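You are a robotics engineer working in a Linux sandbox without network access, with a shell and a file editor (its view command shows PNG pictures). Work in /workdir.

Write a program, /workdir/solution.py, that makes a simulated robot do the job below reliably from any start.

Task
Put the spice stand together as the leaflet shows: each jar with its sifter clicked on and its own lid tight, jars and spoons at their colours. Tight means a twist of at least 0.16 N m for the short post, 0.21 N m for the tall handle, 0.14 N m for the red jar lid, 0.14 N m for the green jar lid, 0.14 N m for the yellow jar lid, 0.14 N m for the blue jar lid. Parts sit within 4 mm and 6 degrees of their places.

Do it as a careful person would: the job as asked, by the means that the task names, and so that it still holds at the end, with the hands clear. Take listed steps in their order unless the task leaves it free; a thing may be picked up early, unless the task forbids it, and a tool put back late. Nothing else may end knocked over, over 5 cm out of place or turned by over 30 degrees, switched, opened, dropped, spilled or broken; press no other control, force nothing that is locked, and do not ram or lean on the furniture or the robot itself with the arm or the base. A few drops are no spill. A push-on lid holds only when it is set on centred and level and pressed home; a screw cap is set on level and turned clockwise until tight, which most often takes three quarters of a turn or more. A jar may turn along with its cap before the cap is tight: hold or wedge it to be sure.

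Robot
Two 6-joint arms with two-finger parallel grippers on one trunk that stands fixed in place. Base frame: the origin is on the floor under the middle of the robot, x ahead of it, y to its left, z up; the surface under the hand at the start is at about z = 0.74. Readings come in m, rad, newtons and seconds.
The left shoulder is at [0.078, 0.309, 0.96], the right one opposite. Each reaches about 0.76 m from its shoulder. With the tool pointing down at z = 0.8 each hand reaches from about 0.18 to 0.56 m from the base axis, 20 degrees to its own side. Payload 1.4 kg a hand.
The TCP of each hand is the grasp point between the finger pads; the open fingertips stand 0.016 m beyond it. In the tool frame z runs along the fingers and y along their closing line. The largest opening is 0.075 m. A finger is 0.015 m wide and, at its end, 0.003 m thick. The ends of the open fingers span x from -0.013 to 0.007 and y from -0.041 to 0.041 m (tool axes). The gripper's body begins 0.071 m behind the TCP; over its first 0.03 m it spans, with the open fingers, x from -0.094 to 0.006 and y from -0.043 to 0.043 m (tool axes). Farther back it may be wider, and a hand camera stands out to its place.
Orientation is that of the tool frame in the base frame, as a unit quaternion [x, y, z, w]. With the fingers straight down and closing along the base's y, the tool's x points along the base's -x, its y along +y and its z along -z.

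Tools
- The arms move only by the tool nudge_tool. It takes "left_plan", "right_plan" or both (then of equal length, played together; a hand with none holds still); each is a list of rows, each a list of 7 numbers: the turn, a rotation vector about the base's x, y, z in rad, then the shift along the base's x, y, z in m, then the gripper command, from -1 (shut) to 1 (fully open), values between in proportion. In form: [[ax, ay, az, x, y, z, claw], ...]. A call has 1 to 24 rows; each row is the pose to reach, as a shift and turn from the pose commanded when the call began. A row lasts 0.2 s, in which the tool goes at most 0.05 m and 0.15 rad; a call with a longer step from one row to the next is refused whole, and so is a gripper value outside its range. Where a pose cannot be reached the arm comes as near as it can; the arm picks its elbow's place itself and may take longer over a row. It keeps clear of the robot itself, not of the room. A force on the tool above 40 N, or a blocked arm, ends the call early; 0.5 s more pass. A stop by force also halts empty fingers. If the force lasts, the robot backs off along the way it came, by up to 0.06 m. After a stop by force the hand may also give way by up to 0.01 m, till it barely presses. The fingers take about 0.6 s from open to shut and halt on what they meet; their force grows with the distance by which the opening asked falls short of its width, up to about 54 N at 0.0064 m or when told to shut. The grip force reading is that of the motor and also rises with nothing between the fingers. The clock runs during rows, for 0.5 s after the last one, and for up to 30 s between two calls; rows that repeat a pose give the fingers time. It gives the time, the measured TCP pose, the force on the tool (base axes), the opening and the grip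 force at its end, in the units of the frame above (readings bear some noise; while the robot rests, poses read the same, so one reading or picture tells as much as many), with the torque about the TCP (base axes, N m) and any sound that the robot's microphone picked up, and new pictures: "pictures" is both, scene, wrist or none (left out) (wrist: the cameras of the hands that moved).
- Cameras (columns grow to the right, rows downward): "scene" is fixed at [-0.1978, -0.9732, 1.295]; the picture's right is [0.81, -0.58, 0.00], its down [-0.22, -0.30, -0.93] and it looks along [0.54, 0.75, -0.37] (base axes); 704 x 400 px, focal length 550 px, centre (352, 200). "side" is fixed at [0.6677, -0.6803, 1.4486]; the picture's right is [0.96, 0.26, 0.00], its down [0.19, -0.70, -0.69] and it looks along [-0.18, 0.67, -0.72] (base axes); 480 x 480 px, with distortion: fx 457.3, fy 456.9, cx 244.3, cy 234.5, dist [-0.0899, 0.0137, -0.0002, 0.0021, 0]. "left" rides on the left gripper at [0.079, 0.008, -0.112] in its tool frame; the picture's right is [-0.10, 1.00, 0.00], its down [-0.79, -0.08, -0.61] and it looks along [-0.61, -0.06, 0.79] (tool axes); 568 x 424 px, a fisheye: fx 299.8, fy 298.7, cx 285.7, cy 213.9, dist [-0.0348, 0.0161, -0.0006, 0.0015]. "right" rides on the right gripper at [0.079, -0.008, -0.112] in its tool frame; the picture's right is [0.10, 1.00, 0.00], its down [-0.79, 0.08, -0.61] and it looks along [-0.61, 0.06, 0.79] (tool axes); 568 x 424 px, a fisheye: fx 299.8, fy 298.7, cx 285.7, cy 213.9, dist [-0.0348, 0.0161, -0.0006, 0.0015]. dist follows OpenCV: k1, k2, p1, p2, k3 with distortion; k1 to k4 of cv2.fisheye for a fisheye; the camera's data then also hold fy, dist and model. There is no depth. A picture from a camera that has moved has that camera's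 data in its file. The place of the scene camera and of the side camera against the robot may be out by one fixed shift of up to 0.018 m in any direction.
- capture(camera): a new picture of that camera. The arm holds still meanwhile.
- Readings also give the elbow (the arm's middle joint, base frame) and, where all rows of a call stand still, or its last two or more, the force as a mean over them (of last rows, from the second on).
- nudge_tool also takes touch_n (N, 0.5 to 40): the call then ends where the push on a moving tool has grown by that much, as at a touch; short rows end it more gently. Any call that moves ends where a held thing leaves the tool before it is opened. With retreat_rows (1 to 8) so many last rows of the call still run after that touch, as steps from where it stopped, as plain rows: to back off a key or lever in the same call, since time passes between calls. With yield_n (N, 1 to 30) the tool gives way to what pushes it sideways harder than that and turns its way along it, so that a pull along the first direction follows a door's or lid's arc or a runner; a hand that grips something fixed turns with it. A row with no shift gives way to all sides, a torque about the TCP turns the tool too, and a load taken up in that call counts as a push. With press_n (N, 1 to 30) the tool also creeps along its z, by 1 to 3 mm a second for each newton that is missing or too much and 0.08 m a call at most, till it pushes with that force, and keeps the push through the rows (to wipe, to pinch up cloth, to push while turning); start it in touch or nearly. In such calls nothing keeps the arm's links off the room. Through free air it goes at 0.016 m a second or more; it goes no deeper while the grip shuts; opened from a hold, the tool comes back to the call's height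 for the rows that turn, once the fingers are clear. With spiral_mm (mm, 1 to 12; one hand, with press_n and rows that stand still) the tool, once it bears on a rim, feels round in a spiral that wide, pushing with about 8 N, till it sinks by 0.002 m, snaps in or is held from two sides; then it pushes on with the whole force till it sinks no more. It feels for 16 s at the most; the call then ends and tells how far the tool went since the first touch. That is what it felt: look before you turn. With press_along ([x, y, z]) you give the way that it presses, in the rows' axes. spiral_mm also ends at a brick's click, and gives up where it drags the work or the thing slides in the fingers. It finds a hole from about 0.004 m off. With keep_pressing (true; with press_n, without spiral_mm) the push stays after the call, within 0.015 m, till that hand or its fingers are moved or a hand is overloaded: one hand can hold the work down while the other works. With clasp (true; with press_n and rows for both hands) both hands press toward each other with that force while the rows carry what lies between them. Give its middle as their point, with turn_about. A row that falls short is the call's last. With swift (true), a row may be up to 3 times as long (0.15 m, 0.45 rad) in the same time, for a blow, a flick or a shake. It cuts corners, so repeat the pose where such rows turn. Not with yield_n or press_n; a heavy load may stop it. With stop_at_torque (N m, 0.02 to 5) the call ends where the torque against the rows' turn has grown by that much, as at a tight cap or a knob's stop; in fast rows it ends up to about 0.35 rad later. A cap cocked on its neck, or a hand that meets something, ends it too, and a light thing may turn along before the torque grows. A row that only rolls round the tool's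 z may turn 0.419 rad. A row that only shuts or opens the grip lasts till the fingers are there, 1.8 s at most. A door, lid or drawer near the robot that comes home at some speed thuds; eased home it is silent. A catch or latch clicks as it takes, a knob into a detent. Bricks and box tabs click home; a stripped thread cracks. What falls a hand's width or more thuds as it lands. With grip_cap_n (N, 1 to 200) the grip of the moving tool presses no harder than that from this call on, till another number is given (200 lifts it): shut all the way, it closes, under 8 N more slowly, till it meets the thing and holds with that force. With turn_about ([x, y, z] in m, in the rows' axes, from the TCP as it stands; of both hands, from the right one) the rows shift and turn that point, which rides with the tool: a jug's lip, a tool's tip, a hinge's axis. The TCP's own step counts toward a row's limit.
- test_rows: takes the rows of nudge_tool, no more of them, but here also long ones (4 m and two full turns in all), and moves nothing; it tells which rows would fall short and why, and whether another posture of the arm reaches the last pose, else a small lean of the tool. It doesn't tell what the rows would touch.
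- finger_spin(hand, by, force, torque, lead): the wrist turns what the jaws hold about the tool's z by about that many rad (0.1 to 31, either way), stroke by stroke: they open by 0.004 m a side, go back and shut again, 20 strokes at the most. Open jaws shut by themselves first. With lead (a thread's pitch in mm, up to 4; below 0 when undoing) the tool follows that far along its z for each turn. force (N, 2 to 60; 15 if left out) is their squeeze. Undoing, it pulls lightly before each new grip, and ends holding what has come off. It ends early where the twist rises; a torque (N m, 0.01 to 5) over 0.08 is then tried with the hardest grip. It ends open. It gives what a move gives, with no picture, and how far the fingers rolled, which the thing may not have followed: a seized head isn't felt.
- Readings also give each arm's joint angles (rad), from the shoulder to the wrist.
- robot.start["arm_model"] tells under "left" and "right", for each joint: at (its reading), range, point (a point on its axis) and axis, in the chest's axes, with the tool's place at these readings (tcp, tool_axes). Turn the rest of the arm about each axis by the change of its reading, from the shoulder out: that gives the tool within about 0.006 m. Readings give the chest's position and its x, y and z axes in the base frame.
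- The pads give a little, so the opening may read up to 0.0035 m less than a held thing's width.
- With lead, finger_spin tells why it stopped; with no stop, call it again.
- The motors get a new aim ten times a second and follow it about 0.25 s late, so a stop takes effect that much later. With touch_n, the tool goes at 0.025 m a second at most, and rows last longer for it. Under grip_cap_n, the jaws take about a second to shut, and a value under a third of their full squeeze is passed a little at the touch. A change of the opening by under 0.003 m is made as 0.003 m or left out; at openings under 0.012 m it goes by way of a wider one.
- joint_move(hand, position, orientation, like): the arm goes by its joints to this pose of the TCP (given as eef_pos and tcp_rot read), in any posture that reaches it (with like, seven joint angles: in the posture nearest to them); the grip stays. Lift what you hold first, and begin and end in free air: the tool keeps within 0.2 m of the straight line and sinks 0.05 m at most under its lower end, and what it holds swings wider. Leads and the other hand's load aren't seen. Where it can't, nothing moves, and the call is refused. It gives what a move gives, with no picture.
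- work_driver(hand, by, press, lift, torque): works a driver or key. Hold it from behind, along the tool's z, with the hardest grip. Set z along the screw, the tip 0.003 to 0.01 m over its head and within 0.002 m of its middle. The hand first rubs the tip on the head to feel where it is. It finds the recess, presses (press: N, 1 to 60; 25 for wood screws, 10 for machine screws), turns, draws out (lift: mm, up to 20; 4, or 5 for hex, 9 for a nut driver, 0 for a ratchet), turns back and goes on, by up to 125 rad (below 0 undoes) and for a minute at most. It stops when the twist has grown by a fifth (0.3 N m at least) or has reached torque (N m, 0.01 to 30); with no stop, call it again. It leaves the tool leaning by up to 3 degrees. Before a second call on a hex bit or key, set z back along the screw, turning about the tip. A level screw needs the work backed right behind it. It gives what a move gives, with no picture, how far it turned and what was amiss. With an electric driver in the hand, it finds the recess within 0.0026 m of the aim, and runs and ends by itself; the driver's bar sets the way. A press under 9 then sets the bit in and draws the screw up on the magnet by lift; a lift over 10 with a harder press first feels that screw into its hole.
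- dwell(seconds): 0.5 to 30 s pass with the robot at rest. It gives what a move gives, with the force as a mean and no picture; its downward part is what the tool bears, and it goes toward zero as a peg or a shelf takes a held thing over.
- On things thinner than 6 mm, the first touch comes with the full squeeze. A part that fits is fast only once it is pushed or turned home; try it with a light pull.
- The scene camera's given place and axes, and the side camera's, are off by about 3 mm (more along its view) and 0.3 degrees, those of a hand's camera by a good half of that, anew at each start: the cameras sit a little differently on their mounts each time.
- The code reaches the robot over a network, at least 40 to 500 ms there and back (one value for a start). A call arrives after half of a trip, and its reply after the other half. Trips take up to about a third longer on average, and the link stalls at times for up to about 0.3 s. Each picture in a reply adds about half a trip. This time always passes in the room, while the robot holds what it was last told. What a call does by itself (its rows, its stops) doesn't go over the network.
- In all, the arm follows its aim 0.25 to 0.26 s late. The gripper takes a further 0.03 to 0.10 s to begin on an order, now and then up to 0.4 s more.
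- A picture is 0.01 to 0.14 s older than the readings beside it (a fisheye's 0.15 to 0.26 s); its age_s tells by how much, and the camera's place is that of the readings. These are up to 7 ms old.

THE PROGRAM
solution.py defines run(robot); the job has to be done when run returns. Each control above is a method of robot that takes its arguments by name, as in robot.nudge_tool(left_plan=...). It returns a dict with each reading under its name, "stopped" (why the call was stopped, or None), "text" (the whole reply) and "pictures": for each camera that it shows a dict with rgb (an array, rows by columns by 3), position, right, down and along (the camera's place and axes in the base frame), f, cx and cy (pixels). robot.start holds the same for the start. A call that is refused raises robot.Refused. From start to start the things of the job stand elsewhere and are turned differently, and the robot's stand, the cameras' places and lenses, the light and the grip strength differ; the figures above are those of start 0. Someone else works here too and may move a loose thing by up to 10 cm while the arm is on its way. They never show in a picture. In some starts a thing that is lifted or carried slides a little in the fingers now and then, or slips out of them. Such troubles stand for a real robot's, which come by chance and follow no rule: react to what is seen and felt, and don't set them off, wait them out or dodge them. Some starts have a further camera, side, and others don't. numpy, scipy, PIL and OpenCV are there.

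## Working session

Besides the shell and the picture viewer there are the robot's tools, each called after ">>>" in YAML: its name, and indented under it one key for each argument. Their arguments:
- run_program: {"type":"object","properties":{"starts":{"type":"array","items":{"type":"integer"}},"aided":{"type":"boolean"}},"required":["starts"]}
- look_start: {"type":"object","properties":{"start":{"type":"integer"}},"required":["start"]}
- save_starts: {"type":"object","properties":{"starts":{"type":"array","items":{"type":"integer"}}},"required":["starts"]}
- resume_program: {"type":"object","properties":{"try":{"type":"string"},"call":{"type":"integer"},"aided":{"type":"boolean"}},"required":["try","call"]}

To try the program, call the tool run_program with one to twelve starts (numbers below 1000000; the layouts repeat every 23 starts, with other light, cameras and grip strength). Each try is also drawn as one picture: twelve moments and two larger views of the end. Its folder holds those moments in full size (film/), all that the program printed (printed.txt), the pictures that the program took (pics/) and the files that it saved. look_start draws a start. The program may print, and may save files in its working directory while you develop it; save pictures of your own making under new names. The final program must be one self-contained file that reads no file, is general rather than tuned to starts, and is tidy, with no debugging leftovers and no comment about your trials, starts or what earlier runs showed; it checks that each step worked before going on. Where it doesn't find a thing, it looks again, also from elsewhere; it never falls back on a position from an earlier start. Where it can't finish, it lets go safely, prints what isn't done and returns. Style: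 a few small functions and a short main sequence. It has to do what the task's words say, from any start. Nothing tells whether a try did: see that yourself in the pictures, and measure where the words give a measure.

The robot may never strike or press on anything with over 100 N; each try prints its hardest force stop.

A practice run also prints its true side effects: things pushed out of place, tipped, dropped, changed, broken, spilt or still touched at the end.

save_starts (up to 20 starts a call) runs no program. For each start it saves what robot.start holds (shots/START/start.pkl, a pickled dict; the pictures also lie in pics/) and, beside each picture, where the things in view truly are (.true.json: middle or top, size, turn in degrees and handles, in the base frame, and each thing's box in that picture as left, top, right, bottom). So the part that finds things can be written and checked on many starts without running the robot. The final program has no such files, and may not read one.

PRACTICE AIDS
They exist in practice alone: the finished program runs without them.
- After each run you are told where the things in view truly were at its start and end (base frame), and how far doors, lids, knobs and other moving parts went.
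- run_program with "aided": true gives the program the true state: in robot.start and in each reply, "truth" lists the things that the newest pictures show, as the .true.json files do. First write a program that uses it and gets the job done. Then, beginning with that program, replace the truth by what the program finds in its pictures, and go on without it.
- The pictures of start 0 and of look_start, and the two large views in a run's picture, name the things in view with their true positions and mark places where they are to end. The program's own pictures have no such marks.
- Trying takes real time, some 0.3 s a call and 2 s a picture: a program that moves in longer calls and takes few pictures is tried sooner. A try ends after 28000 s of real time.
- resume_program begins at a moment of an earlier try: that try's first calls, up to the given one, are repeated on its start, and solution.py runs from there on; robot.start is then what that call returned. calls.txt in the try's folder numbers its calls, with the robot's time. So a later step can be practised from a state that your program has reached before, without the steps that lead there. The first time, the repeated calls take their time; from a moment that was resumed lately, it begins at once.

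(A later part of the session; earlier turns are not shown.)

```bash
cd /workdir && cat src/g_hands.py
```

```text
# ---------------------------------------------------------------- looking and handling

PARK = (0.24, 0.34, 1.0, 0, 0, 0)       # x, y to the arm's own side, z, heading from outward, pitch, roll
LOOKOUTS = [(0.28, 0.20, 1.00, 0, 0, 0), (0.38, 0.29, 1.02, 0, 0.35, 0.5), (0.48, 0.22, 1.00, 0, 0.55, -0.4),
            (0.48, 0.08, 0.99, 0, 0.5, 0.3), (0.37, 0.03, 0.98, -0.5, 0.35, -0.3), (0.27, 0.06, 0.99, 0, 0.05, 0.9),
            (0.38, 0.16, 0.97, 1.0, 0.35, 0), (0.38, 0.16, 0.97, -0.8, 0.3, -0.6)]


def lookout(arm, x, y, z, yaw, pitch, roll):
    heading = np.arctan2(y - 0.3, x - 0.06) + yaw
    return tool_pose([x, arm.side * y, z], arm.side * heading, pitch, arm.side * roll)


class Cell:
    """The two arms, what they know of the table, and what they can do on it."""

    def __init__(self, robot):
        self.robot, self.arms = robot, [Arm(robot, hand) for hand in ("left", "right")]
        self.scene = Scene(self.arms)
        self.planner = Planner(self.scene)
        self.core, self.tours = self.planner.hull, 0
        self.suspects, self.fresh, self.stale, self.upset = set(), set(), False, False

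    def tour(self):
        """Pictures of the table from both hands, each time from somewhat different places."""
        views = []
        for arm in self.arms:
            for place in [] if arm.load else LOOKOUTS:
                whim = self.planner.random.uniform(-1, 1, 6) * [0.03, 0.03, 0.01, 0.2, 0.05, 0.3] * (self.tours > 0)
                pose = lookout(arm, *(place + whim))
                q, spare = ik(arm.side, pose)
                if spare > 0.05 and self.planner.gap(arm, q[None], OPEN)[0] > 0.015:
                    self.travel(arm, pose)
                    views.append(arm.picture())
        self.tours += 1
        return views

    def survey(self):
        """Looks the table over, calibrates the arms and finds the parts."""
        scene, planner = self.scene, self.planner
        for arm in self.arms:
            arm.reset()
        views = self.tour()
        scene.calibrate(views)
        for count in (10, 18, 20):
            for part in scene.all[:count]:
                if part.lost:
                    self.find(part, views)
            for view in views:
                scene.absorb(view)
            if not scene.known:
                raise Trouble("no part is in sight")
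            planner.hull = patch(scene.known)
            self.core = patch([part for part in scene.known if part.round])
        if scene.plate.found:
            planner.taboo.append((scene.plate.middle, 0.1))

    def search(self):
        """Looks the table over again for parts that are missing or have moved."""
        views = self.tour()
        shares = {part: 0 for part in self.scene.all if part.lost and part.parent not in (None, *self.arms)}
        for part in shares:
            part.lost = False
        for view in views:
            for part, share in self.scene.absorb(view).items():
                shares[part] = max(share, shares.get(part, 0))
        self.stale = False
        for part in self.scene.known:
            part.lost = shares.get(part, 1) < 0.5 and not part.seated
        for part in self.scene.all:
            if part.lost:
                self.find(part, views)

    def find(self, part, views):
        """Finds a part in the pictures."""
        if part.kind in ("post", "handle"):
            return self.find_wooden(part, views)
        evidence, pose = self.scene.find(part, views, outside(self.planner.hull, GRID).max(-1) < 0.13)
        self.scene.put(part, pose, self.scene.table, sigma(4, 3, 3, 3) if part.kind == "plate" else sigma(0.2, 4, 3, 0.2))
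        part.lost = evidence < (0.5 if part.kind == "sifter" else 0.27)

    def find_wooden(self, part, views):
        """Wood is hard to tell from the table: looks closely at each likely place, and tries the part both ways round."""
        scene, area = self.scene, outside(self.core, GRID).max(-1) < 0.13
        for _ in range(4):
            _, pose = scene.find(part, views, area)
            scene.put(part, pose, scene.table, sigma(0.2, 6, 8, 0.2))
            middle, close = shift(part.middle), []
            for arm, tool in self.planner.vantages(part, 3):
                self.travel(arm, tool)
                close.append(arm.picture())
            part.lost = True
            for view in close:
                self.notice(view)
            rated = [(0, pose), (0, middle @ about(Z, np.pi) @ inv(middle) @ pose)]
            for doubt in (sigma(0, 6, 8, 0), sigma(0, 2, 2, 0)):
                rated = [scene.rate(part, pose, close, doubt) for _, pose in rated]
            scene.put(part, scene.settled(part, max(rated, key=lambda f: f[0])[1]), scene.table, sigma(0.2, 4, 3, 0.2))
            if sum(scene.absorb(view, part).get(part, 0.45) - 0.5 for view in close) > 0:
                return
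            part.lost = True
            area &= norm((GRID - middle[:3, 3])[..., :2]) > 0.025

    def travel(self, arm, pose):
        """Takes a hand to a pose by a free way, with the other arm out of it."""
        for other in self.arms:
            parked = lookout(other, *PARK)
            if other.load:
                parked = frame(other.pose[:3, :3], parked[:3, 3] + 0.05 * X)
            if other is not arm and stride(other.pose, parked) > 1:
                other.drive(Way(self.planner, other, ik(other.side, parked)[0]).path())
        arm.drive(Way(self.planner, arm, ik(arm.side, pose)[0]).path())

    def notice(self, view, first=None):
        """Takes in a picture, and notes loose parts that seem gone."""
        support = self.scene.absorb(view, first)
        gone = {part for part, share in support.items() if share < 0.25 and part.parent is self.scene.table
                and norm(part.middle - view.tool[:3, 3]) < (0.35 if part.kind == "jar" else 0.15)}
        self.stale |= not gone <= self.suspects
        self.suspects |= gone
        self.fresh |= support.keys()
        return support

    def look(self, arm, part):
        """Takes a picture. Gives the share of this part's edges that are where they should be."""
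        if arm.load:
            self.scene.loosen(arm.load, np.r_[np.array([0.2, 0.6, 0.2]) * DEG, np.array([0.4, 0.1, 0.4]) * MM], arm.pose)
        view = arm.picture()
        if part.kind == "spoon" and part.seated:
            self.scene.respin(part, view)
        return self.notice(view, part).get(part, 0)

    def inspect(self, part, good=lambda: True):
        """Looks at a part from up to three sides, till it is seen well. Gives the best share of its edges found."""
        seen = 0
        for arm, tool in self.planner.vantages(part, 3):
            self.travel(arm, tool)
            if part.seated:
                self.scene.jostle(part)
            seen = max(seen, share := self.look(arm, part))
            if share >= 0.5 and good():
                break
        return seen

    def watch(self, arm, pose):
        """Looks for each loose jar that could have been moved to where the hand is going."""
        centres, radii = arm_balls(arm.side, ik(arm.side, pose)[0], OPEN)
        low = centres[centres[:, 2] - radii < SKY - 0.01]
        for jar in self.scene.jars if len(low) and getattr(arm.load, "kind", None) != "jar" else []:
            if jar.found and jar.loose and jar not in self.fresh and jar.distance(low).min() < 0.11:
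                for _, tool in self.planner.vantages(jar, 1, [arm]):
                    self.travel(arm, tool)
                    self.look(arm, jar)

    def descend(self, arm, part, pose):
        """Comes down to the pose that the function gives, once a look from above has shown that all is as it was."""
        seen, self.fresh = 0, set()
        for rise in self.planner.descent(arm, pose()):
            self.travel(arm, shift(rise * Z) @ pose())
            seen = self.check_load(arm) if arm.load else self.look(arm, part)
            if rise:
                self.watch(arm, pose() @ shift(0.03 * Z))
            if self.stale:
                raise Trouble("something has been moved")
        return seen

    def opening(self, arm, part, tool, width):
        """The widest useful opening that keeps the fingers off the neighbours."""
        others = [other for other in self.scene.known if other is not part]
        q = ik(arm.side, tool @ shift(np.outer([0, -0.02, -0.04], Z)))[0]
        for play in (0.012, 0.008):
            gaps = self.planner.part_gaps(others, *arm_balls(arm.side, q, min(width + 2 * play, OPEN)))
            if gaps.min() > 3 * MM and aim_gap(arm, q, width + 2 * play).min() > 0:
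                return min(width + 2 * play, OPEN)
        return width + 2 * PLAY

    def reach_for(self, arm, part, tool, width):
        """Brings the open fingers round a part, looking at it on the way. Where the closing line slants,
        the lower finger stays near the part and over the table, and the hand moves in as the fingers close."""
        opening = self.opening(arm, part, part.pose @ tool, width)
        slant = (part.pose @ tool)[2, 1]
        aside = shift(np.clip(3 * slant, -1, 1) * ((opening - width) / 2 - PLAY) * Y)
        arm.opening = opening
        for inspected in (False, True):
            seen = self.descend(arm, part, lambda: part.pose @ tool @ aside @ shift(-0.06 * Z))
            arm.glide(part.pose @ tool @ aside @ shift(-0.02 * Z))
            if max(seen, self.look(arm, part)) >= 0.36 or inspected:
                break
            arm.glide(arm.pose @ shift(-0.04 * Z))
            if self.inspect(part) < 0.36:
                part.lost = not part.seated
                raise Trouble(f"the {part.name} is not where it was")
        pose = part.pose @ tool
        short = pose @ shift(-self.planner.shortfall(arm, pose, width) * Z)
        if abs(slant) < 0.15:
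            arm.settle(short, within=1.3 * MM)
            return
        arm.settle(short @ aside @ shift(-0.008 * Z), within=1.3 * MM)
        arm.glide(short @ aside, 0.1)
        self.look(arm, part)
        poses = [*between(short @ aside, short, 2), *between(short, pose, 3)]
        openings = [*np.linspace(opening, width + 2 * PLAY, 3)[1:], *np.linspace(width + 2 * PLAY, width + MM, 4)[1:]]
        arm.send(arm.aims(ik(arm.side, np.array(poses))[0]), openings)

    def pick(self, move):
        """Takes a part and lifts it."""
        arm, part, scene = move.arm, move.part, self.scene
        ways = grips(part.kind, part.colour)
        width, point = ways.widths[move.grip], ways.points[move.grip]
        self.reach_for(arm, part, move.tool, width)
        arm.jaws(0, GRIPS[part.kind][3])
        if not -4.5 * MM < arm.gap - width < 3 * MM:
            self.stale = True
            raise Trouble(f"the fingers missed the {part.name}")
        arm.origin, local = part.pose, inv(arm.pose) @ part.pose
        axis, point = local[:3, 2], apply(local, point)
        square = frame(turn(np.cross(axis, unit(axis * [1, 0, 1]))))
        local = shift(point * [1, 0, 1]) @ square @ shift(-point) @ local
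        doubt = np.array([1, 1.5, 1, 0.8, 0.3, 0.8] if part.round and not part.lying else [1, 4, 1, 2, 0.3, 2])
        scene.put(part, arm.pose @ local, arm, doubt * np.repeat([DEG, MM], 3), arm.pose @ shift(point))
        if not part.round:
            scene.loosen(part, sigma(0, 5, 0, 0), part.pose @ shift(ways.points[move.grip]))
        arm.load, arm.width, part.seated = part, width, False
        arm.glide(shift(0.03 * Z) @ arm.pose, 0.3)
        self.check_load(arm)

    def check_load(self, arm):
        """Measures how a part sits in the fingers, and notices if it has left them."""
        part = arm.load
        seen = self.look(arm, part)
        if arm.gap < arm.width - 5 * MM:
            arm.load, part.lost, self.stale = None, True, True
            raise Trouble(f"the {part.name} has left the fingers")
        return seen

    def let_go(self, arm, width):
        """Opens the fingers and draws them back."""
        arm.jaws(min(width + 2 * PLAY, OPEN))
        arm.load, arm.bias = None, arm.bias * 0
        arm.glide(arm.pose @ shift(-0.05 * Z), 0.3)

    def spins(self, arm, goal, rise):
        """The tool poses, in the goal's frame, in which the held part could be brought there, and their costs."""
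        part = arm.load
        tools = (SPINS if part.spins(goal) else about(Z, np.arange(-1, 2) * 0.1 * (goal[2, 2] > 0.7))) @ inv(part.local)
        costs = self.planner.rate(arm, part, goal @ tools, np.full(len(tools), arm.width), rise, np.inf, 0, 3 * MM)
        return tools, np.minimum(costs, 99)

    def spin_for(self, arm, goal, rise):
        tools, costs = self.spins(arm, goal, rise)
        if costs.min() == 99:
            raise Trouble(f"the {arm.load.name} cannot be put there as it is held")
        return tools[costs.argmin()]

    @staticmethod
    def fitted(arm, tool):
        """The tool pose nearest to this one that puts the held part exactly on the goal's axis."""
        D = tool @ arm.load.local
        return about(Z, np.arctan2(D[1, 0] - D[0, 1], D[0, 0] + D[1, 1])) @ inv(arm.load.local)

    def set_down(self, arm, goal):
        """Puts the held part on the table."""
        part, scene = arm.load, self.scene
        tool = self.spin_for(arm, goal, 0.03)
        self.descend(arm, part, lambda: shift(0.03 * Z) @ goal @ self.fitted(arm, tool))
        goal = shift((scene.settled(part, goal) - goal)[2, 3] * Z) @ goal
        arm.glide(shift(0.004 * Z) @ goal @ self.fitted(arm, tool), 0.3)
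        arm.push([shift(-0.001 * Z) @ goal @ self.fitted(arm, tool)], -2.0 * Z)
        arm.relax()
        scene.put(part, scene.settled(part, part.pose), scene.table, sigma(0.2, 5, 3, 0.2))
        self.let_go(arm, arm.width)
        self.stale |= self.look(arm, part) < 0.36

    def draw(self, move, force):
        """Slides a part that the hand grips or bears on along the table, and notes where it should then be."""
        arm, part, start = move.arm, move.part, move.arm.pose
        step = (move.goal - part.pose)[:3, 3] * [1, 1, 0]
        poses = between(start, shift(step) @ start, int(norm(step) / (4 * MM)) + 1)
        stopped = arm.push(poses, force[0] * unit(step) - force[1] * Z)
        arm.relax()
        gone = shift((arm.pose - start)[:3, 3] * [1, 1, 0])
        self.scene.put(part, gone @ part.pose, self.scene.table, sigma(0.1, 5, 4, 0.1))
        if stopped:
            raise Trouble(f"the {part.name} does not slide")

    def slide_base(self, move):
        """Slides the base by its stud."""
        arm, width = move.arm, grips("base", None).widths[move.grip]
        self.reach_for(arm, move.part, move.tool, width)
        arm.jaws(0, GRIPS["base"][3])
        if abs(arm.gap - width) > 4.5 * MM:
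            raise Trouble("the fingers missed the stud of the base")
        self.draw(move, (5, -1))
        self.let_go(arm, width)
        self.stale |= self.look(arm, move.part) < 0.5

    def pull(self, move):
        """Draws a part that is too far off to be gripped nearer with the fingertips."""
        arm, part = move.arm, move.part
        arm.jaws(0, GRIPS["press"][3])
        step = move.goal @ inv(part.pose)
        self.descend(arm, part, lambda: shift(0.015 * Z) @ step @ part.pose @ move.tool)
        arm.settle(shift(0.012 * Z) @ part.pose @ move.tool, within=2 * MM)
        self.look(arm, part)
        arm.push([shift(-0.004 * Z) @ part.pose @ move.tool], -3 * Z, 16 * MM * Z)
        self.draw(move, (1.5, 3))
        arm.glide(shift(0.03 * Z) @ arm.pose)
        arm.jaws(OPEN)
        self.stale |= self.look(arm, part) < 0.5

    def carry_out(self, move):
        """Brings a part to another place on the table."""
        if move.part is self.scene.base:
            self.slide_base(move)
        elif move.grip is None:
            self.pull(move)
        else:
            self.pick(move)
            self.set_down(move.arm, move.goal)
```

```bash
cd /workdir && cat src/d_scene.py src/e_arm.py
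```

```text
# ---------------------------------------------------------------- what the robot knows

DEG = np.pi / 180
ARM_SPREAD = np.r_[np.array([0.5, 0.7, 0.7, 1.3, 1.4, 3]) * DEG,      # joint offsets
                   np.array([0, 1, 1, 5, 5, 0]) * DEG,                # sag per metre of lever
                   np.array([0.1, 0.1, 0.1, 0.2, 0.2, 0.25]) * DEG,   # what differs from posture to posture
                   np.full(3, 0.25 * DEG), np.full(3, 1.5 * MM)]      # the camera on its mount
CLUES = {"base": [("white", 45, BASE_TOP * Z, 3)],      # shade, size of its patch, where it is on the part, tries
         "plate": [("blue", 22, HOLES["blue"] + PLATE_TOP * Z, 6)],
         "lid": [(None, 14, 20 * MM * Z, 4)],
         "sifter": [("white", 11, 9 * MM * Z, 6)],
         "jar": [(None, 16, 55 * MM * Z, 4)],
         "spoon": [(None, 12, 65 * MM * Z, 4)],
         "handle": [("wood", 14, 48 * MM * Z, 8)],
         "post": [("wood", 11, 25 * MM * Z, 4), ("white", 5, 50 * MM * Z, 5)]}
CELL = 4 * MM
GRID = np.stack(np.meshgrid(np.arange(0.1, 0.9, CELL), np.arange(-0.6, 0.6, CELL), [0], indexing="ij"), -1)[:, :, 0]


def cells(points):
    """Columns and rows of points in the GRID."""
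    return np.rint((points - GRID[0, 0])[..., 1::-1] / CELL).astype(np.int32)


def sigma(tilt, yaw, slide, height):
    return np.array([tilt * DEG, tilt * DEG, yaw * DEG, slide * MM, slide * MM, height * MM])


class Table:
    parent, slot = None, slice(0, 6)

    def __init__(self):
        self.local = shift([0.5, 0, TABLE])

    @property
    def pose(self):
        return self.local

    def spot(self, xy, yaw=0.0):
        """The pose on the table top under this point."""
        return self.pose @ shift([*(xy[:2] - self.pose[:2, 3]), 0]) @ about(Z, yaw)


class Scene:
    """The arms' calibration and the poses of all parts, kept by one Kalman filter."""

    def __init__(self, arms):
        self.arms, self.table = arms, Table()
        self.base, self.plate, self.post, self.handle = (Part(k) for k in ("base", "plate", "post", "handle"))
        self.jars, self.lids, self.spoons = ([Part(k, c) for c in COLOURS] for k in ("jar", "lid", "spoon"))
        self.sifters = [Part("sifter") for _ in COLOURS]
        self.all = [self.base, self.plate, *self.lids, *self.jars, *self.spoons, *self.sifters, self.handle, self.post]
        self.steps = [[self.post], [self.plate], [self.handle], self.jars, self.sifters, self.lids, self.spoons]
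        seats = [(self.post, self.base, BASE_TOP * Z), (self.plate, self.post, POST_TOP * Z),
                 (self.handle, self.post, (POST_TOP + PLATE_TOP) * Z)]
        for c, jar, sifter, lid, spoon in zip(COLOURS, *self.steps[3:]):
            seats += [(jar, self.plate, HOLES[c] - POST_TOP * Z), (spoon, self.plate, SOCKETS[c] - POST_TOP * Z),
                      (sifter, jar, SIFTER_FOOT * Z), (lid, jar, LID_FOOT * Z)]
        for part, holder, place in seats:
            part.holder, part.seat = holder, shift(place)
        for k, arm in enumerate(arms):
            arm.slot = slice(6 + 24 * k, 30 + 24 * k)
        for k, part in enumerate(self.all):
            part.slot = slice(54 + 6 * k, 60 + 6 * k)
        self.spread = np.diag(np.r_[sigma(0.05, 1, 10, 2), ARM_SPREAD, ARM_SPREAD, np.zeros(6 * len(self.all))] ** 2)

    @property
    def known(self):
        return [part for part in self.all if part.found]

    def put(self, part, pose, parent, doubt, at=None):
        """Says where a part is and what it rests on or is held by."""
        part.parent, part.local, part.lost = parent, inv(parent.pose) @ pose, False
        self.spread[part.slot] = self.spread[:, part.slot] = 0
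        self.loosen(part, doubt, at)

    def loosen(self, part, doubt, at=None):
        """Allows for a motion of the part, given in the frame at."""
        root = adjoint(inv(part.pose) @ (shift(part.middle) if at is None else at)) * doubt
        self.spread[part.slot, part.slot] += root @ root.T

    def jostle(self, part):
        """Allows for the play of a seated part and of all that bears it, after it has been pushed on."""
        plays = {"jar": sigma(0.3, 0, 1.2, 0), "plate": sigma(0.1, 2, 0.3, 0), "base": sigma(0, 0, 0.5, 0)}
        if part.seated:
            self.loosen(part, sigma(0.2, 0, 0.05, 0.7))
        while (part := part.holder) and part.found:
            self.loosen(part, plays.get(part.kind, np.zeros(6)))

    def influence(self, thing):
        """How the filter's state moves a part or a hand, in the base frame."""
        S = np.zeros((6, len(self.spread)))
        if thing in self.arms:
            S[:, thing.slot][:, :18] = screws(thing.side, thing.q) @ thing.slack(thing.q)
        elif thing:
            S = self.influence(thing.parent)
            S[:, thing.slot] = adjoint(thing.pose)
        return S

    def seen_from(self, view, part):
        """How the filter's state moves a part against the camera, in the part's frame."""
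        S, arm = self.influence(part), view.arm
        S[:, arm.slot] -= np.c_[screws(arm.side, view.q) @ arm.slack(view.q), adjoint(view.pose)]
        S = adjoint(inv(part.pose)) @ S
        S[2] *= not part.round
        return S

    def correct(self, H, miss, noise):
        gain = np.linalg.solve(H @ self.spread @ H.T + noise, H @ self.spread).T
        step = gain @ miss
        self.spread -= gain @ H @ self.spread
        self.spread = (self.spread + self.spread.T) / 2
        for arm in self.arms:
            arm.error = arm.error + step[arm.slot]
        for thing in self.known + [self.table]:
            thing.local = thing.local @ twist(step[thing.slot])

    def rods(self, but=None):
        return np.vstack([np.zeros((0, 9))] + [part.rods() for part in self.known if part is not but])

    def measure(self, view, part, enough=0.5):
        """Fits one part to a picture. Gives the share of its edges that were found, or None if that tells nothing."""
        S, others = self.seen_from(view, part), self.rods(but=part)
        spread, step = S @ self.spread @ S.T, np.zeros(6)
        for narrow in (1, 0.2, 0):
            outline = Outline(view, part, part.pose @ twist(step), others)
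            if len(outline) < 14:
                return None
            if narrow:
                step = step + best_step([outline], spread * narrow)
        offset, found = outline.edges()
        J = np.einsum("mi,mij->mj", outline.normal, outline.slope)
        miss, sight = offset + J @ step, apply(inv(part.pose), view.pose[:3, 3])
        scale = view.focal[0] / norm(sight) * MM
        same = 4 if part.parent in self.arms else 1     # a held part shows the same errors in each picture
        shared = np.c_[np.full(len(J), 0.3 + 0.12 * scale), 0.25 * outline.normal, 0.003 * same * J[:, 3:] @ sight,
                       J @ adjoint(shift(part.height / 2 * Z)) * sigma(0.25 * same, 0.2 * same, 0.12, 0.12)]
        model, trust = J @ spread @ J.T + shared @ shared.T, found * 1.0
        for width in (2.0, 1.2, 0.9, 0.9):
            noise = (0.6 + 0.15 * scale) ** 2 / (trust + 1e-6)
            left = noise * np.linalg.solve(model + np.diag(noise), miss)
            trust = found / (1 + (left / width / (0.8 + 0.15 * scale)) ** 2) ** 2
        support = (trust > 0.3).mean()
        if support >= enough:
            self.correct(J @ S, miss, shared @ shared.T + np.diag(noise))
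            view.place()
        elif outline.share < 0.4:
            return None
        return support

    def absorb(self, view, first=None):
        """Takes in all that a picture shows. Gives, for each part in sight, the share of its edges found."""
        arm = view.arm
        fade, local = arm.fade(view.q), arm.slot.start + np.arange(12, 18)
        self.spread[local] *= fade
        self.spread[:, local] *= fade
        self.spread[local, local] += ARM_SPREAD[12:18] ** 2 * (1.1 - fade ** 2)
        arm.error[12:18] *= fade
        arm.seen_at = view.q
        view.place()
        support = {}
        for part in sorted(self.known, key=lambda p: (p.kind in ("post", "handle", "jar"), p is first)):
            if norm(part.middle - view.pose[:3, 3]) < 0.5:
                share = self.measure(view, part)
                if part is first and share is not None and share < 0.5:
                    share = self.catch(view, part)
                if share is not None:
                    support[part] = share
        return support

    def catch(self, view, part):
        """Fits a part that may have shifted more than was allowed for."""
        free = part.parent is not self.table or not part.round
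        for doubt, enough in ((sigma(1.5 * free, 3, 1.5, free), 0.5), (sigma(5 * free, 10, 4, 3 * free), 0.55)):
            spread = self.spread.copy()
            self.loosen(part, doubt)
            if (share := self.measure(view, part, enough) or 0) >= enough:
                return share
            self.spread = spread
        return self.measure(view, part, 0.36)

    def calibrate(self, views):
        """Finds the joints' offsets from spots that several pictures show alike."""
        sift, features, pairs = cv2.SIFT_create(500, contrastThreshold=0.03), [], []
        for view in views:
            grey = cv2.cvtColor(view.rgb, cv2.COLOR_RGB2GRAY)
            bright = cv2.erode((cv2.blur(grey, (7, 7)) > 60).astype(np.uint8), np.ones((5, 5)))
            bright[int(0.75 * len(grey)):] = 0
            spots, looks = sift.detectAndCompute(grey, bright)
            if len(spots) > 10:
                rays = view.rays(np.array([s.pt for s in spots]) - 0.25)
                pairs += [(views.index(view), k, *rays[a.queryIdx], *others[a.trainIdx])
                          for k, others, their in features for a, b in cv2.BFMatcher().knnMatch(looks, their, 2)
                          if a.distance < 0.7 * b.distance]
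                features.append((views.index(view), rays, looks))
        pairs = np.array(pairs)
        scale = np.tile(ARM_SPREAD * (np.arange(24) // 6 != 2), 2)
        free = np.flatnonzero(scale)

        def misses(x):
            for arm, error in zip(self.arms, (np.eye(48)[:, free] @ x * scale).reshape(2, 24)):
                arm.error = error
            for view in views:
                view.place()
            A, B = np.array([view.pose for view in views])[pairs[:, :2].T.astype(int)]
            a, b = (np.einsum("nij,nj->ni", T[:, :3, :3], pairs[:, k:k + 3]) for T, k in ((A, 2), (B, 5)))
            line = unit(A[:, :3, 3] - B[:, :3, 3])
            return (np.cross(a, b) * line).sum(1) / np.hypot(norm(np.cross(line, a)), norm(np.cross(line, b)))

        x = np.zeros(len(free))
        for width in (0.06, 0.03, 0.015, 0.008, 0.005, 0.004):
            miss = misses(x)
            J = np.transpose([(misses(x + 0.01 * step) - miss) * 100 for step in np.eye(len(x))])
            weight = 1 / (1 + (miss / width) ** 2) ** 2
            weight *= 60 / weight.sum() / 0.003 ** 2
            spread = np.linalg.inv(J.T * weight @ J + np.eye(len(x)))
            x = x - spread @ (J.T * weight @ miss + x)
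        misses(x)
        self.spread[np.ix_(free + 6, free + 6)] = spread * np.outer(scale[free], scale[free])

    def clues(self, part, views, area, shade, size, height, count):
        """The likeliest places for a patch of this shade, in a top view made from all pictures."""
        points = GRID + height * Z
        total, seen = np.zeros((2, *GRID.shape[:2]), np.float32)
        for view in views:
            picture = view.shades[..., SHADES.index(shade)].astype(np.float32) / 255
            if shade == "wood":
                picture = cv2.erode(picture, np.ones((5, 5))) * norm(view.edges[1].astype(np.float32)) / 127
            free = (view.shades[..., SHADES.index("lit")] > 200).astype(np.uint8)
            free[int(0.62 * len(free)):] = 0
            for other in self.known:
                if other is not part:
                    hull = cv2.convexHull(view.pixels(apply(other.pose, other.shape.skin)).astype(np.int32))
                    cv2.fillConvexPoly(free, hull, 0)
            pixels = view.pixels(points).astype(np.float32)
            free = cv2.remap(cv2.erode(free, np.ones((7, 7))), pixels, None, cv2.INTER_NEAREST)
            weight = (norm(points - view.pose[:3, 3]) / 0.3) ** -3 * free
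            total += weight * cv2.remap(picture, pixels, None, cv2.INTER_LINEAR)
            seen += weight
        top = total / (seen + 0.1)
        heat = cv2.GaussianBlur(top, (0, 0), size / 4) - (0.8 + 1 / size) * cv2.GaussianBlur(top, (0, 0), size / 1.8)
        heat[~area], places = -1, []
        for _ in range(count):
            places.append(points.reshape(-1, 3)[heat.argmax()])
            heat[norm(points - places[-1]) < max(2.2 * size, 25) * MM] = -1
        return places

    def rate(self, part, pose, views, doubt):
        """Moves a supposed pose onto the edges of several pictures. Gives the evidence, which has to come
        from all sides of the part, and the better pose."""
        others = self.rods(but=part)
        outlines = [o for o in (Outline(view, part, pose, others, 40) for view in views) if len(o) > 8]
        if not outlines:
            return 0.0, pose
        root = adjoint(inv(pose) @ shift(apply(pose, part.height / 2 * Z))) * doubt
        root[2] *= not part.round
        step = best_step(outlines, root @ root.T)
        evidence = np.concatenate([o.match(step[None], 1)[0] for o in outlines])
        rows = np.vstack([o.rows for o in outlines])
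        sides = (rows[:, 1] > 0) + 2 * np.minimum(rows[:, 2] / part.height * 3, 2).astype(int) * (pose[2, 2] < 0.7)
        counts = np.bincount(sides)
        means = np.maximum(np.bincount(sides, evidence) + 0.3, 0.3) / (counts + 4)
        return np.exp(np.average(np.log(means), weights=np.minimum(counts, 12))), pose @ twist(step)

    def guesses(self, part, views, area, rest):
        """Rough fits of a part in this rest at all likely places, each with the views that show it best."""
        lying = rest[2, 2] < 0.7
        for shade, size, mark, count in CLUES[part.kind]:
            mark = apply(rest, mark)
            height = self.table.pose[2, 3] + mark[2]
            for place in self.clues(part, views, area, shade or part.colour, size, height, count):
                near = sorted((v for v in views if v.shows(place[None] + 0.01 * Z, self.rods(but=part))[0]),
                              key=lambda v: norm(v.pose[:3, 3] - place))[:5]
                slide = 18 if lying and part.height > 0.08 else min(size, 13)
                for yaw in circle(12 if lying or not part.round else 1):
                    pose = self.table.spot(place, yaw) @ shift(mark * [-1, -1, 0]) @ rest
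                    yield *self.rate(part, pose, near[:3], sigma(0, 10, slide, 0)), near

    def find(self, part, views, area):
        """Searches the pictures for a loose part within an area of the GRID. Gives the evidence and the pose."""
        found = [guess for rest in part.attitudes() for guess in self.guesses(part, views, area, rest)]
        for doubt, keep in ((sigma(0, 6, 6, 0), 16), (sigma(0, 3, 2, 0), 8), (sigma(0, 1, 1, 0), 3)):
            doubt = doubt + sigma(3, 0, 0, 2) * (part.kind == "plate")
            found = sorted(found, key=lambda f: -f[0])[:keep]
            found = [(*self.rate(part, self.settled(part, pose), near, doubt), near) for _, pose, near in found]
        evidence, pose, _ = max(found, key=lambda f: f[0])
        return evidence, self.settled(part, pose)

    def respin(self, part, view):
        """Finds how a spoon has turned in its socket."""
        poses = [part.pose @ about(Z, yaw) for yaw in circle(12)]
        _, pose = max((self.rate(part, pose, [view], sigma(2, 12, 0.5, 1)) for pose in poses), key=lambda f: f[0])
        self.put(part, pose, part.holder, sigma(2, 8, 0.6, 2))

    def settled(self, part, pose):
        """The nearest pose in which a loose part rests on the table."""
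        if part.kind == "plate":
            return pose
        axis = pose[:3, 2]
        spot = self.table.spot(apply(pose, part.height / 2 * Z), np.arctan2(-axis[1], -axis[0]))
        return spot @ part.rest(axis[2] < 0.7)


# ---------------------------------------------------------------- moving an arm

GIVE = 1.13 / np.array([80, 80, 80, 10, 10, 10])            # rad between a joint and its aim for each N m
DRAG = np.array([5, 16, 9, 8, 9, 6]) / 1000                 # rad by which a moving motor trails its aim
BACKLASH = np.array([2.5, 0.9, 0.3, 0.3, 1.3, 0.7]) / 1000  # rad by which a moving link trails its motor
OPEN = 75 * MM


class Trouble(Exception):
    """A step did not go as planned."""


def stride(A, B):
    """The way from one pose to another, in the longest rows that the robot takes."""
    return np.maximum(norm(B[..., :3, 3] - A[..., :3, 3]) / 0.045, norm(rotvec(inv(A) @ B)) / 0.135)


def between(A, B, count):
    """Poses on the straight line from A to B."""
    share = np.arange(1, count + 1)[:, None] / count
    return frame(A[:3, :3] @ turn(share * rotvec(inv(A) @ B)), A[:3, 3] + share * (B - A)[:3, 3])


class Arm:
    """One arm. Its true joint angles differ from the readings q by the backlash and by the calibration in error."""
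    parent = None

    def __init__(self, robot, hand):
        self.robot, self.hand, self.side = robot, hand, 1 if hand == "left" else -1
        self.error, self.lean, self.seen_at = np.zeros(24), np.zeros(6), np.full(6, 9.0)
        self.q, self.bias, self.opening, self.load = None, np.zeros(6), OPEN, None
        self.width, self.origin, self.snapped = 0, None, False
        self.read(robot.start)
        self.aim = self.q

    def read(self, reply):
        q = np.delete(reply[self.hand + "_joint angles"], 2)
        point = fk(self.side, q)[:3, 3]
        J = jacobian(self.side, q, point)
        q = q + J.T @ np.linalg.solve(J @ J.T + 0.15 ** 2 * np.eye(3), reply[self.hand + "_eef_pos"] - point)
        if self.q is not None:
            self.lean = np.clip(self.lean + (q - self.q) / BACKLASH, -1, 1)
        self.q, self.gap, self.reply = q, reply[self.hand + "_finger_gap"], reply
        self.snapped |= any(line.startswith("heard") and "snap" in line for line in reply["text"].splitlines())

    def fade(self, q):
        return np.exp(-norm(q - self.seen_at) / 0.4)

    def slack(self, q):
        """How the calibration changes the joint angles in this posture."""
        lever = jacobian(self.side, q, apply(fk(self.side, q), np.array([-0.04, 0, -0.1])))[2]
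        return np.hstack([np.eye(6), np.diag(lever), np.eye(6) * self.fade(q)])

    def offset(self, q):
        return self.slack(q) @ self.error[:18]

    @property
    def joints(self):
        return self.q - self.lean * BACKLASH + self.offset(self.q)

    @property
    def pose(self):
        return fk(self.side, self.joints)

    def reset(self):
        """Makes the joints aim at where they are."""
        pose = fk(self.side, self.q)
        try:
            self.read(self.robot.joint_move(hand=self.hand, position=pose[:3, 3].tolist(),
                                            orientation=Rotation.from_matrix(pose[:3, :3]).as_quat().tolist(),
                                            like=np.insert(self.q, 2, 0).tolist()))
            self.aim = ik(self.side, pose)[0]
        except self.robot.Refused:
            self.aim = self.q

    def send(self, aims, openings=None, pictures="none", **options):
        """Plays the joints' aims as rows. Gives the reason for a stop, if there was one."""
        rows, last = [], self.aim
        for q, opening in zip(np.clip(aims, *LIMITS.T), openings or [self.opening] * len(aims)):
            count = int(1.1 * stride(fk(self.side, last), fk(self.side, q)) + 1)
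            rows += [[*step, 2 * opening / OPEN - 1] for step in np.linspace(last, q, count + 1)[1:]]
            last, self.opening = q, opening
        for batch in np.array_split(rows, (len(rows) + 23) // 24):
            start, poses = fk(self.side, self.aim), fk(self.side, batch[:, :6])
            plan = np.c_[rotvec(poses[:, :3, :3] @ start[:3, :3].T), (poses - start)[:, :3, 3], batch[:, 6]]
            self.read(self.robot.nudge_tool(**{self.hand + "_plan": plan.tolist()}, pictures=pictures, **options))
            if reason := self.reply["stopped"] or "out of reach" * ("out of reach" in self.reply["text"]):
                self.reset()
                return reason
            self.aim = batch[-1, :6]
        return None

    def aims(self, path, pace=np.inf):
        """Aims that lead the joints along a path, ahead of them by their friction and backlash."""
        aims, last, lean = [], self.joints, self.lean
        for q in path:
            lean = np.clip(lean + (q - last) / 0.0007, -1, 1)
            lead = lean * (DRAG + BACKLASH) + self.bias - self.offset(q - self.error[:6])
            count = int(stride(fk(self.side, last), fk(self.side, q)) / pace + 1)
            aims += list(np.linspace(last, q, count + 1)[1:] + lead)
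            last = q
        return aims

    def drive(self, path, pace=0.9):
        """Goes through free air along a path of the joints, and learns by how much it falls short."""
        aims = self.aims(path, pace)
        if self.send(aims + aims[-1:]):
            raise Trouble(f"the {self.hand} arm was stopped")
        self.bias = np.clip(self.bias + 0.4 * (path[-1] - self.joints), -0.04, 0.04)

    def glide(self, pose, pace=0.5):
        """Goes straight to a pose."""
        start = self.pose
        self.drive(ik(self.side, between(start, pose, int(stride(start, pose) / 0.4 + 1)))[0], pace)

    def settle(self, pose, point=np.zeros(3), within=0.8 * MM):
        """Glides to a pose, and tries again till a point of the tool frame stands where it should."""
        for _ in range(6):
            self.glide(pose, 0.3)
            if (miss := norm((apply(self.pose, point) - apply(pose, point)) * [1, 1, 0.4])) < within:
                break
        if miss > 5 * MM:
            raise Trouble(f"the {self.hand} hand does not get where it should")

    def push(self, poses, forces, point=np.zeros(3), pace=0.25, **options):
        """Goes through poses in touch with something, bearing on it with forces at a point of the tool frame."""
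        forces = np.broadcast_to(forces, (len(poses), 3))
        path = ik(self.side, np.array(poses))[0]
        aims = [aim + GIVE * (force @ jacobian(self.side, q, apply(pose, point)))
                for aim, q, pose, force in zip(self.aims(path), path, poses, forces)]
        count = int(stride(fk(self.side, self.aim), fk(self.side, aims[0])) / pace + 1)
        return self.send([*np.linspace(self.aim, aims[0], count + 1)[1:], *aims[1:], aims[-1]], **options)

    @property
    def force(self):
        return np.array(self.reply[self.hand + "_force"])

    def moment(self, axis):
        """The torque that the hand meets about an upright axis through this point."""
        return self.reply[self.hand + "_moment"][2] + np.cross(self.pose[:3, 3] - axis, self.force)[2]

    def relax(self):
        """Stops bearing on anything."""
        self.send([self.q + self.bias] * 2)

    def jaws(self, opening, force=None):
        self.opening = opening
        self.send([self.aim] * 3, **({"grip_cap_n": force} if force else {}))

    def picture(self):
        self.send([self.aim], pictures="wrist")
        return View(self, self.reply["pictures"][self.hand])
```

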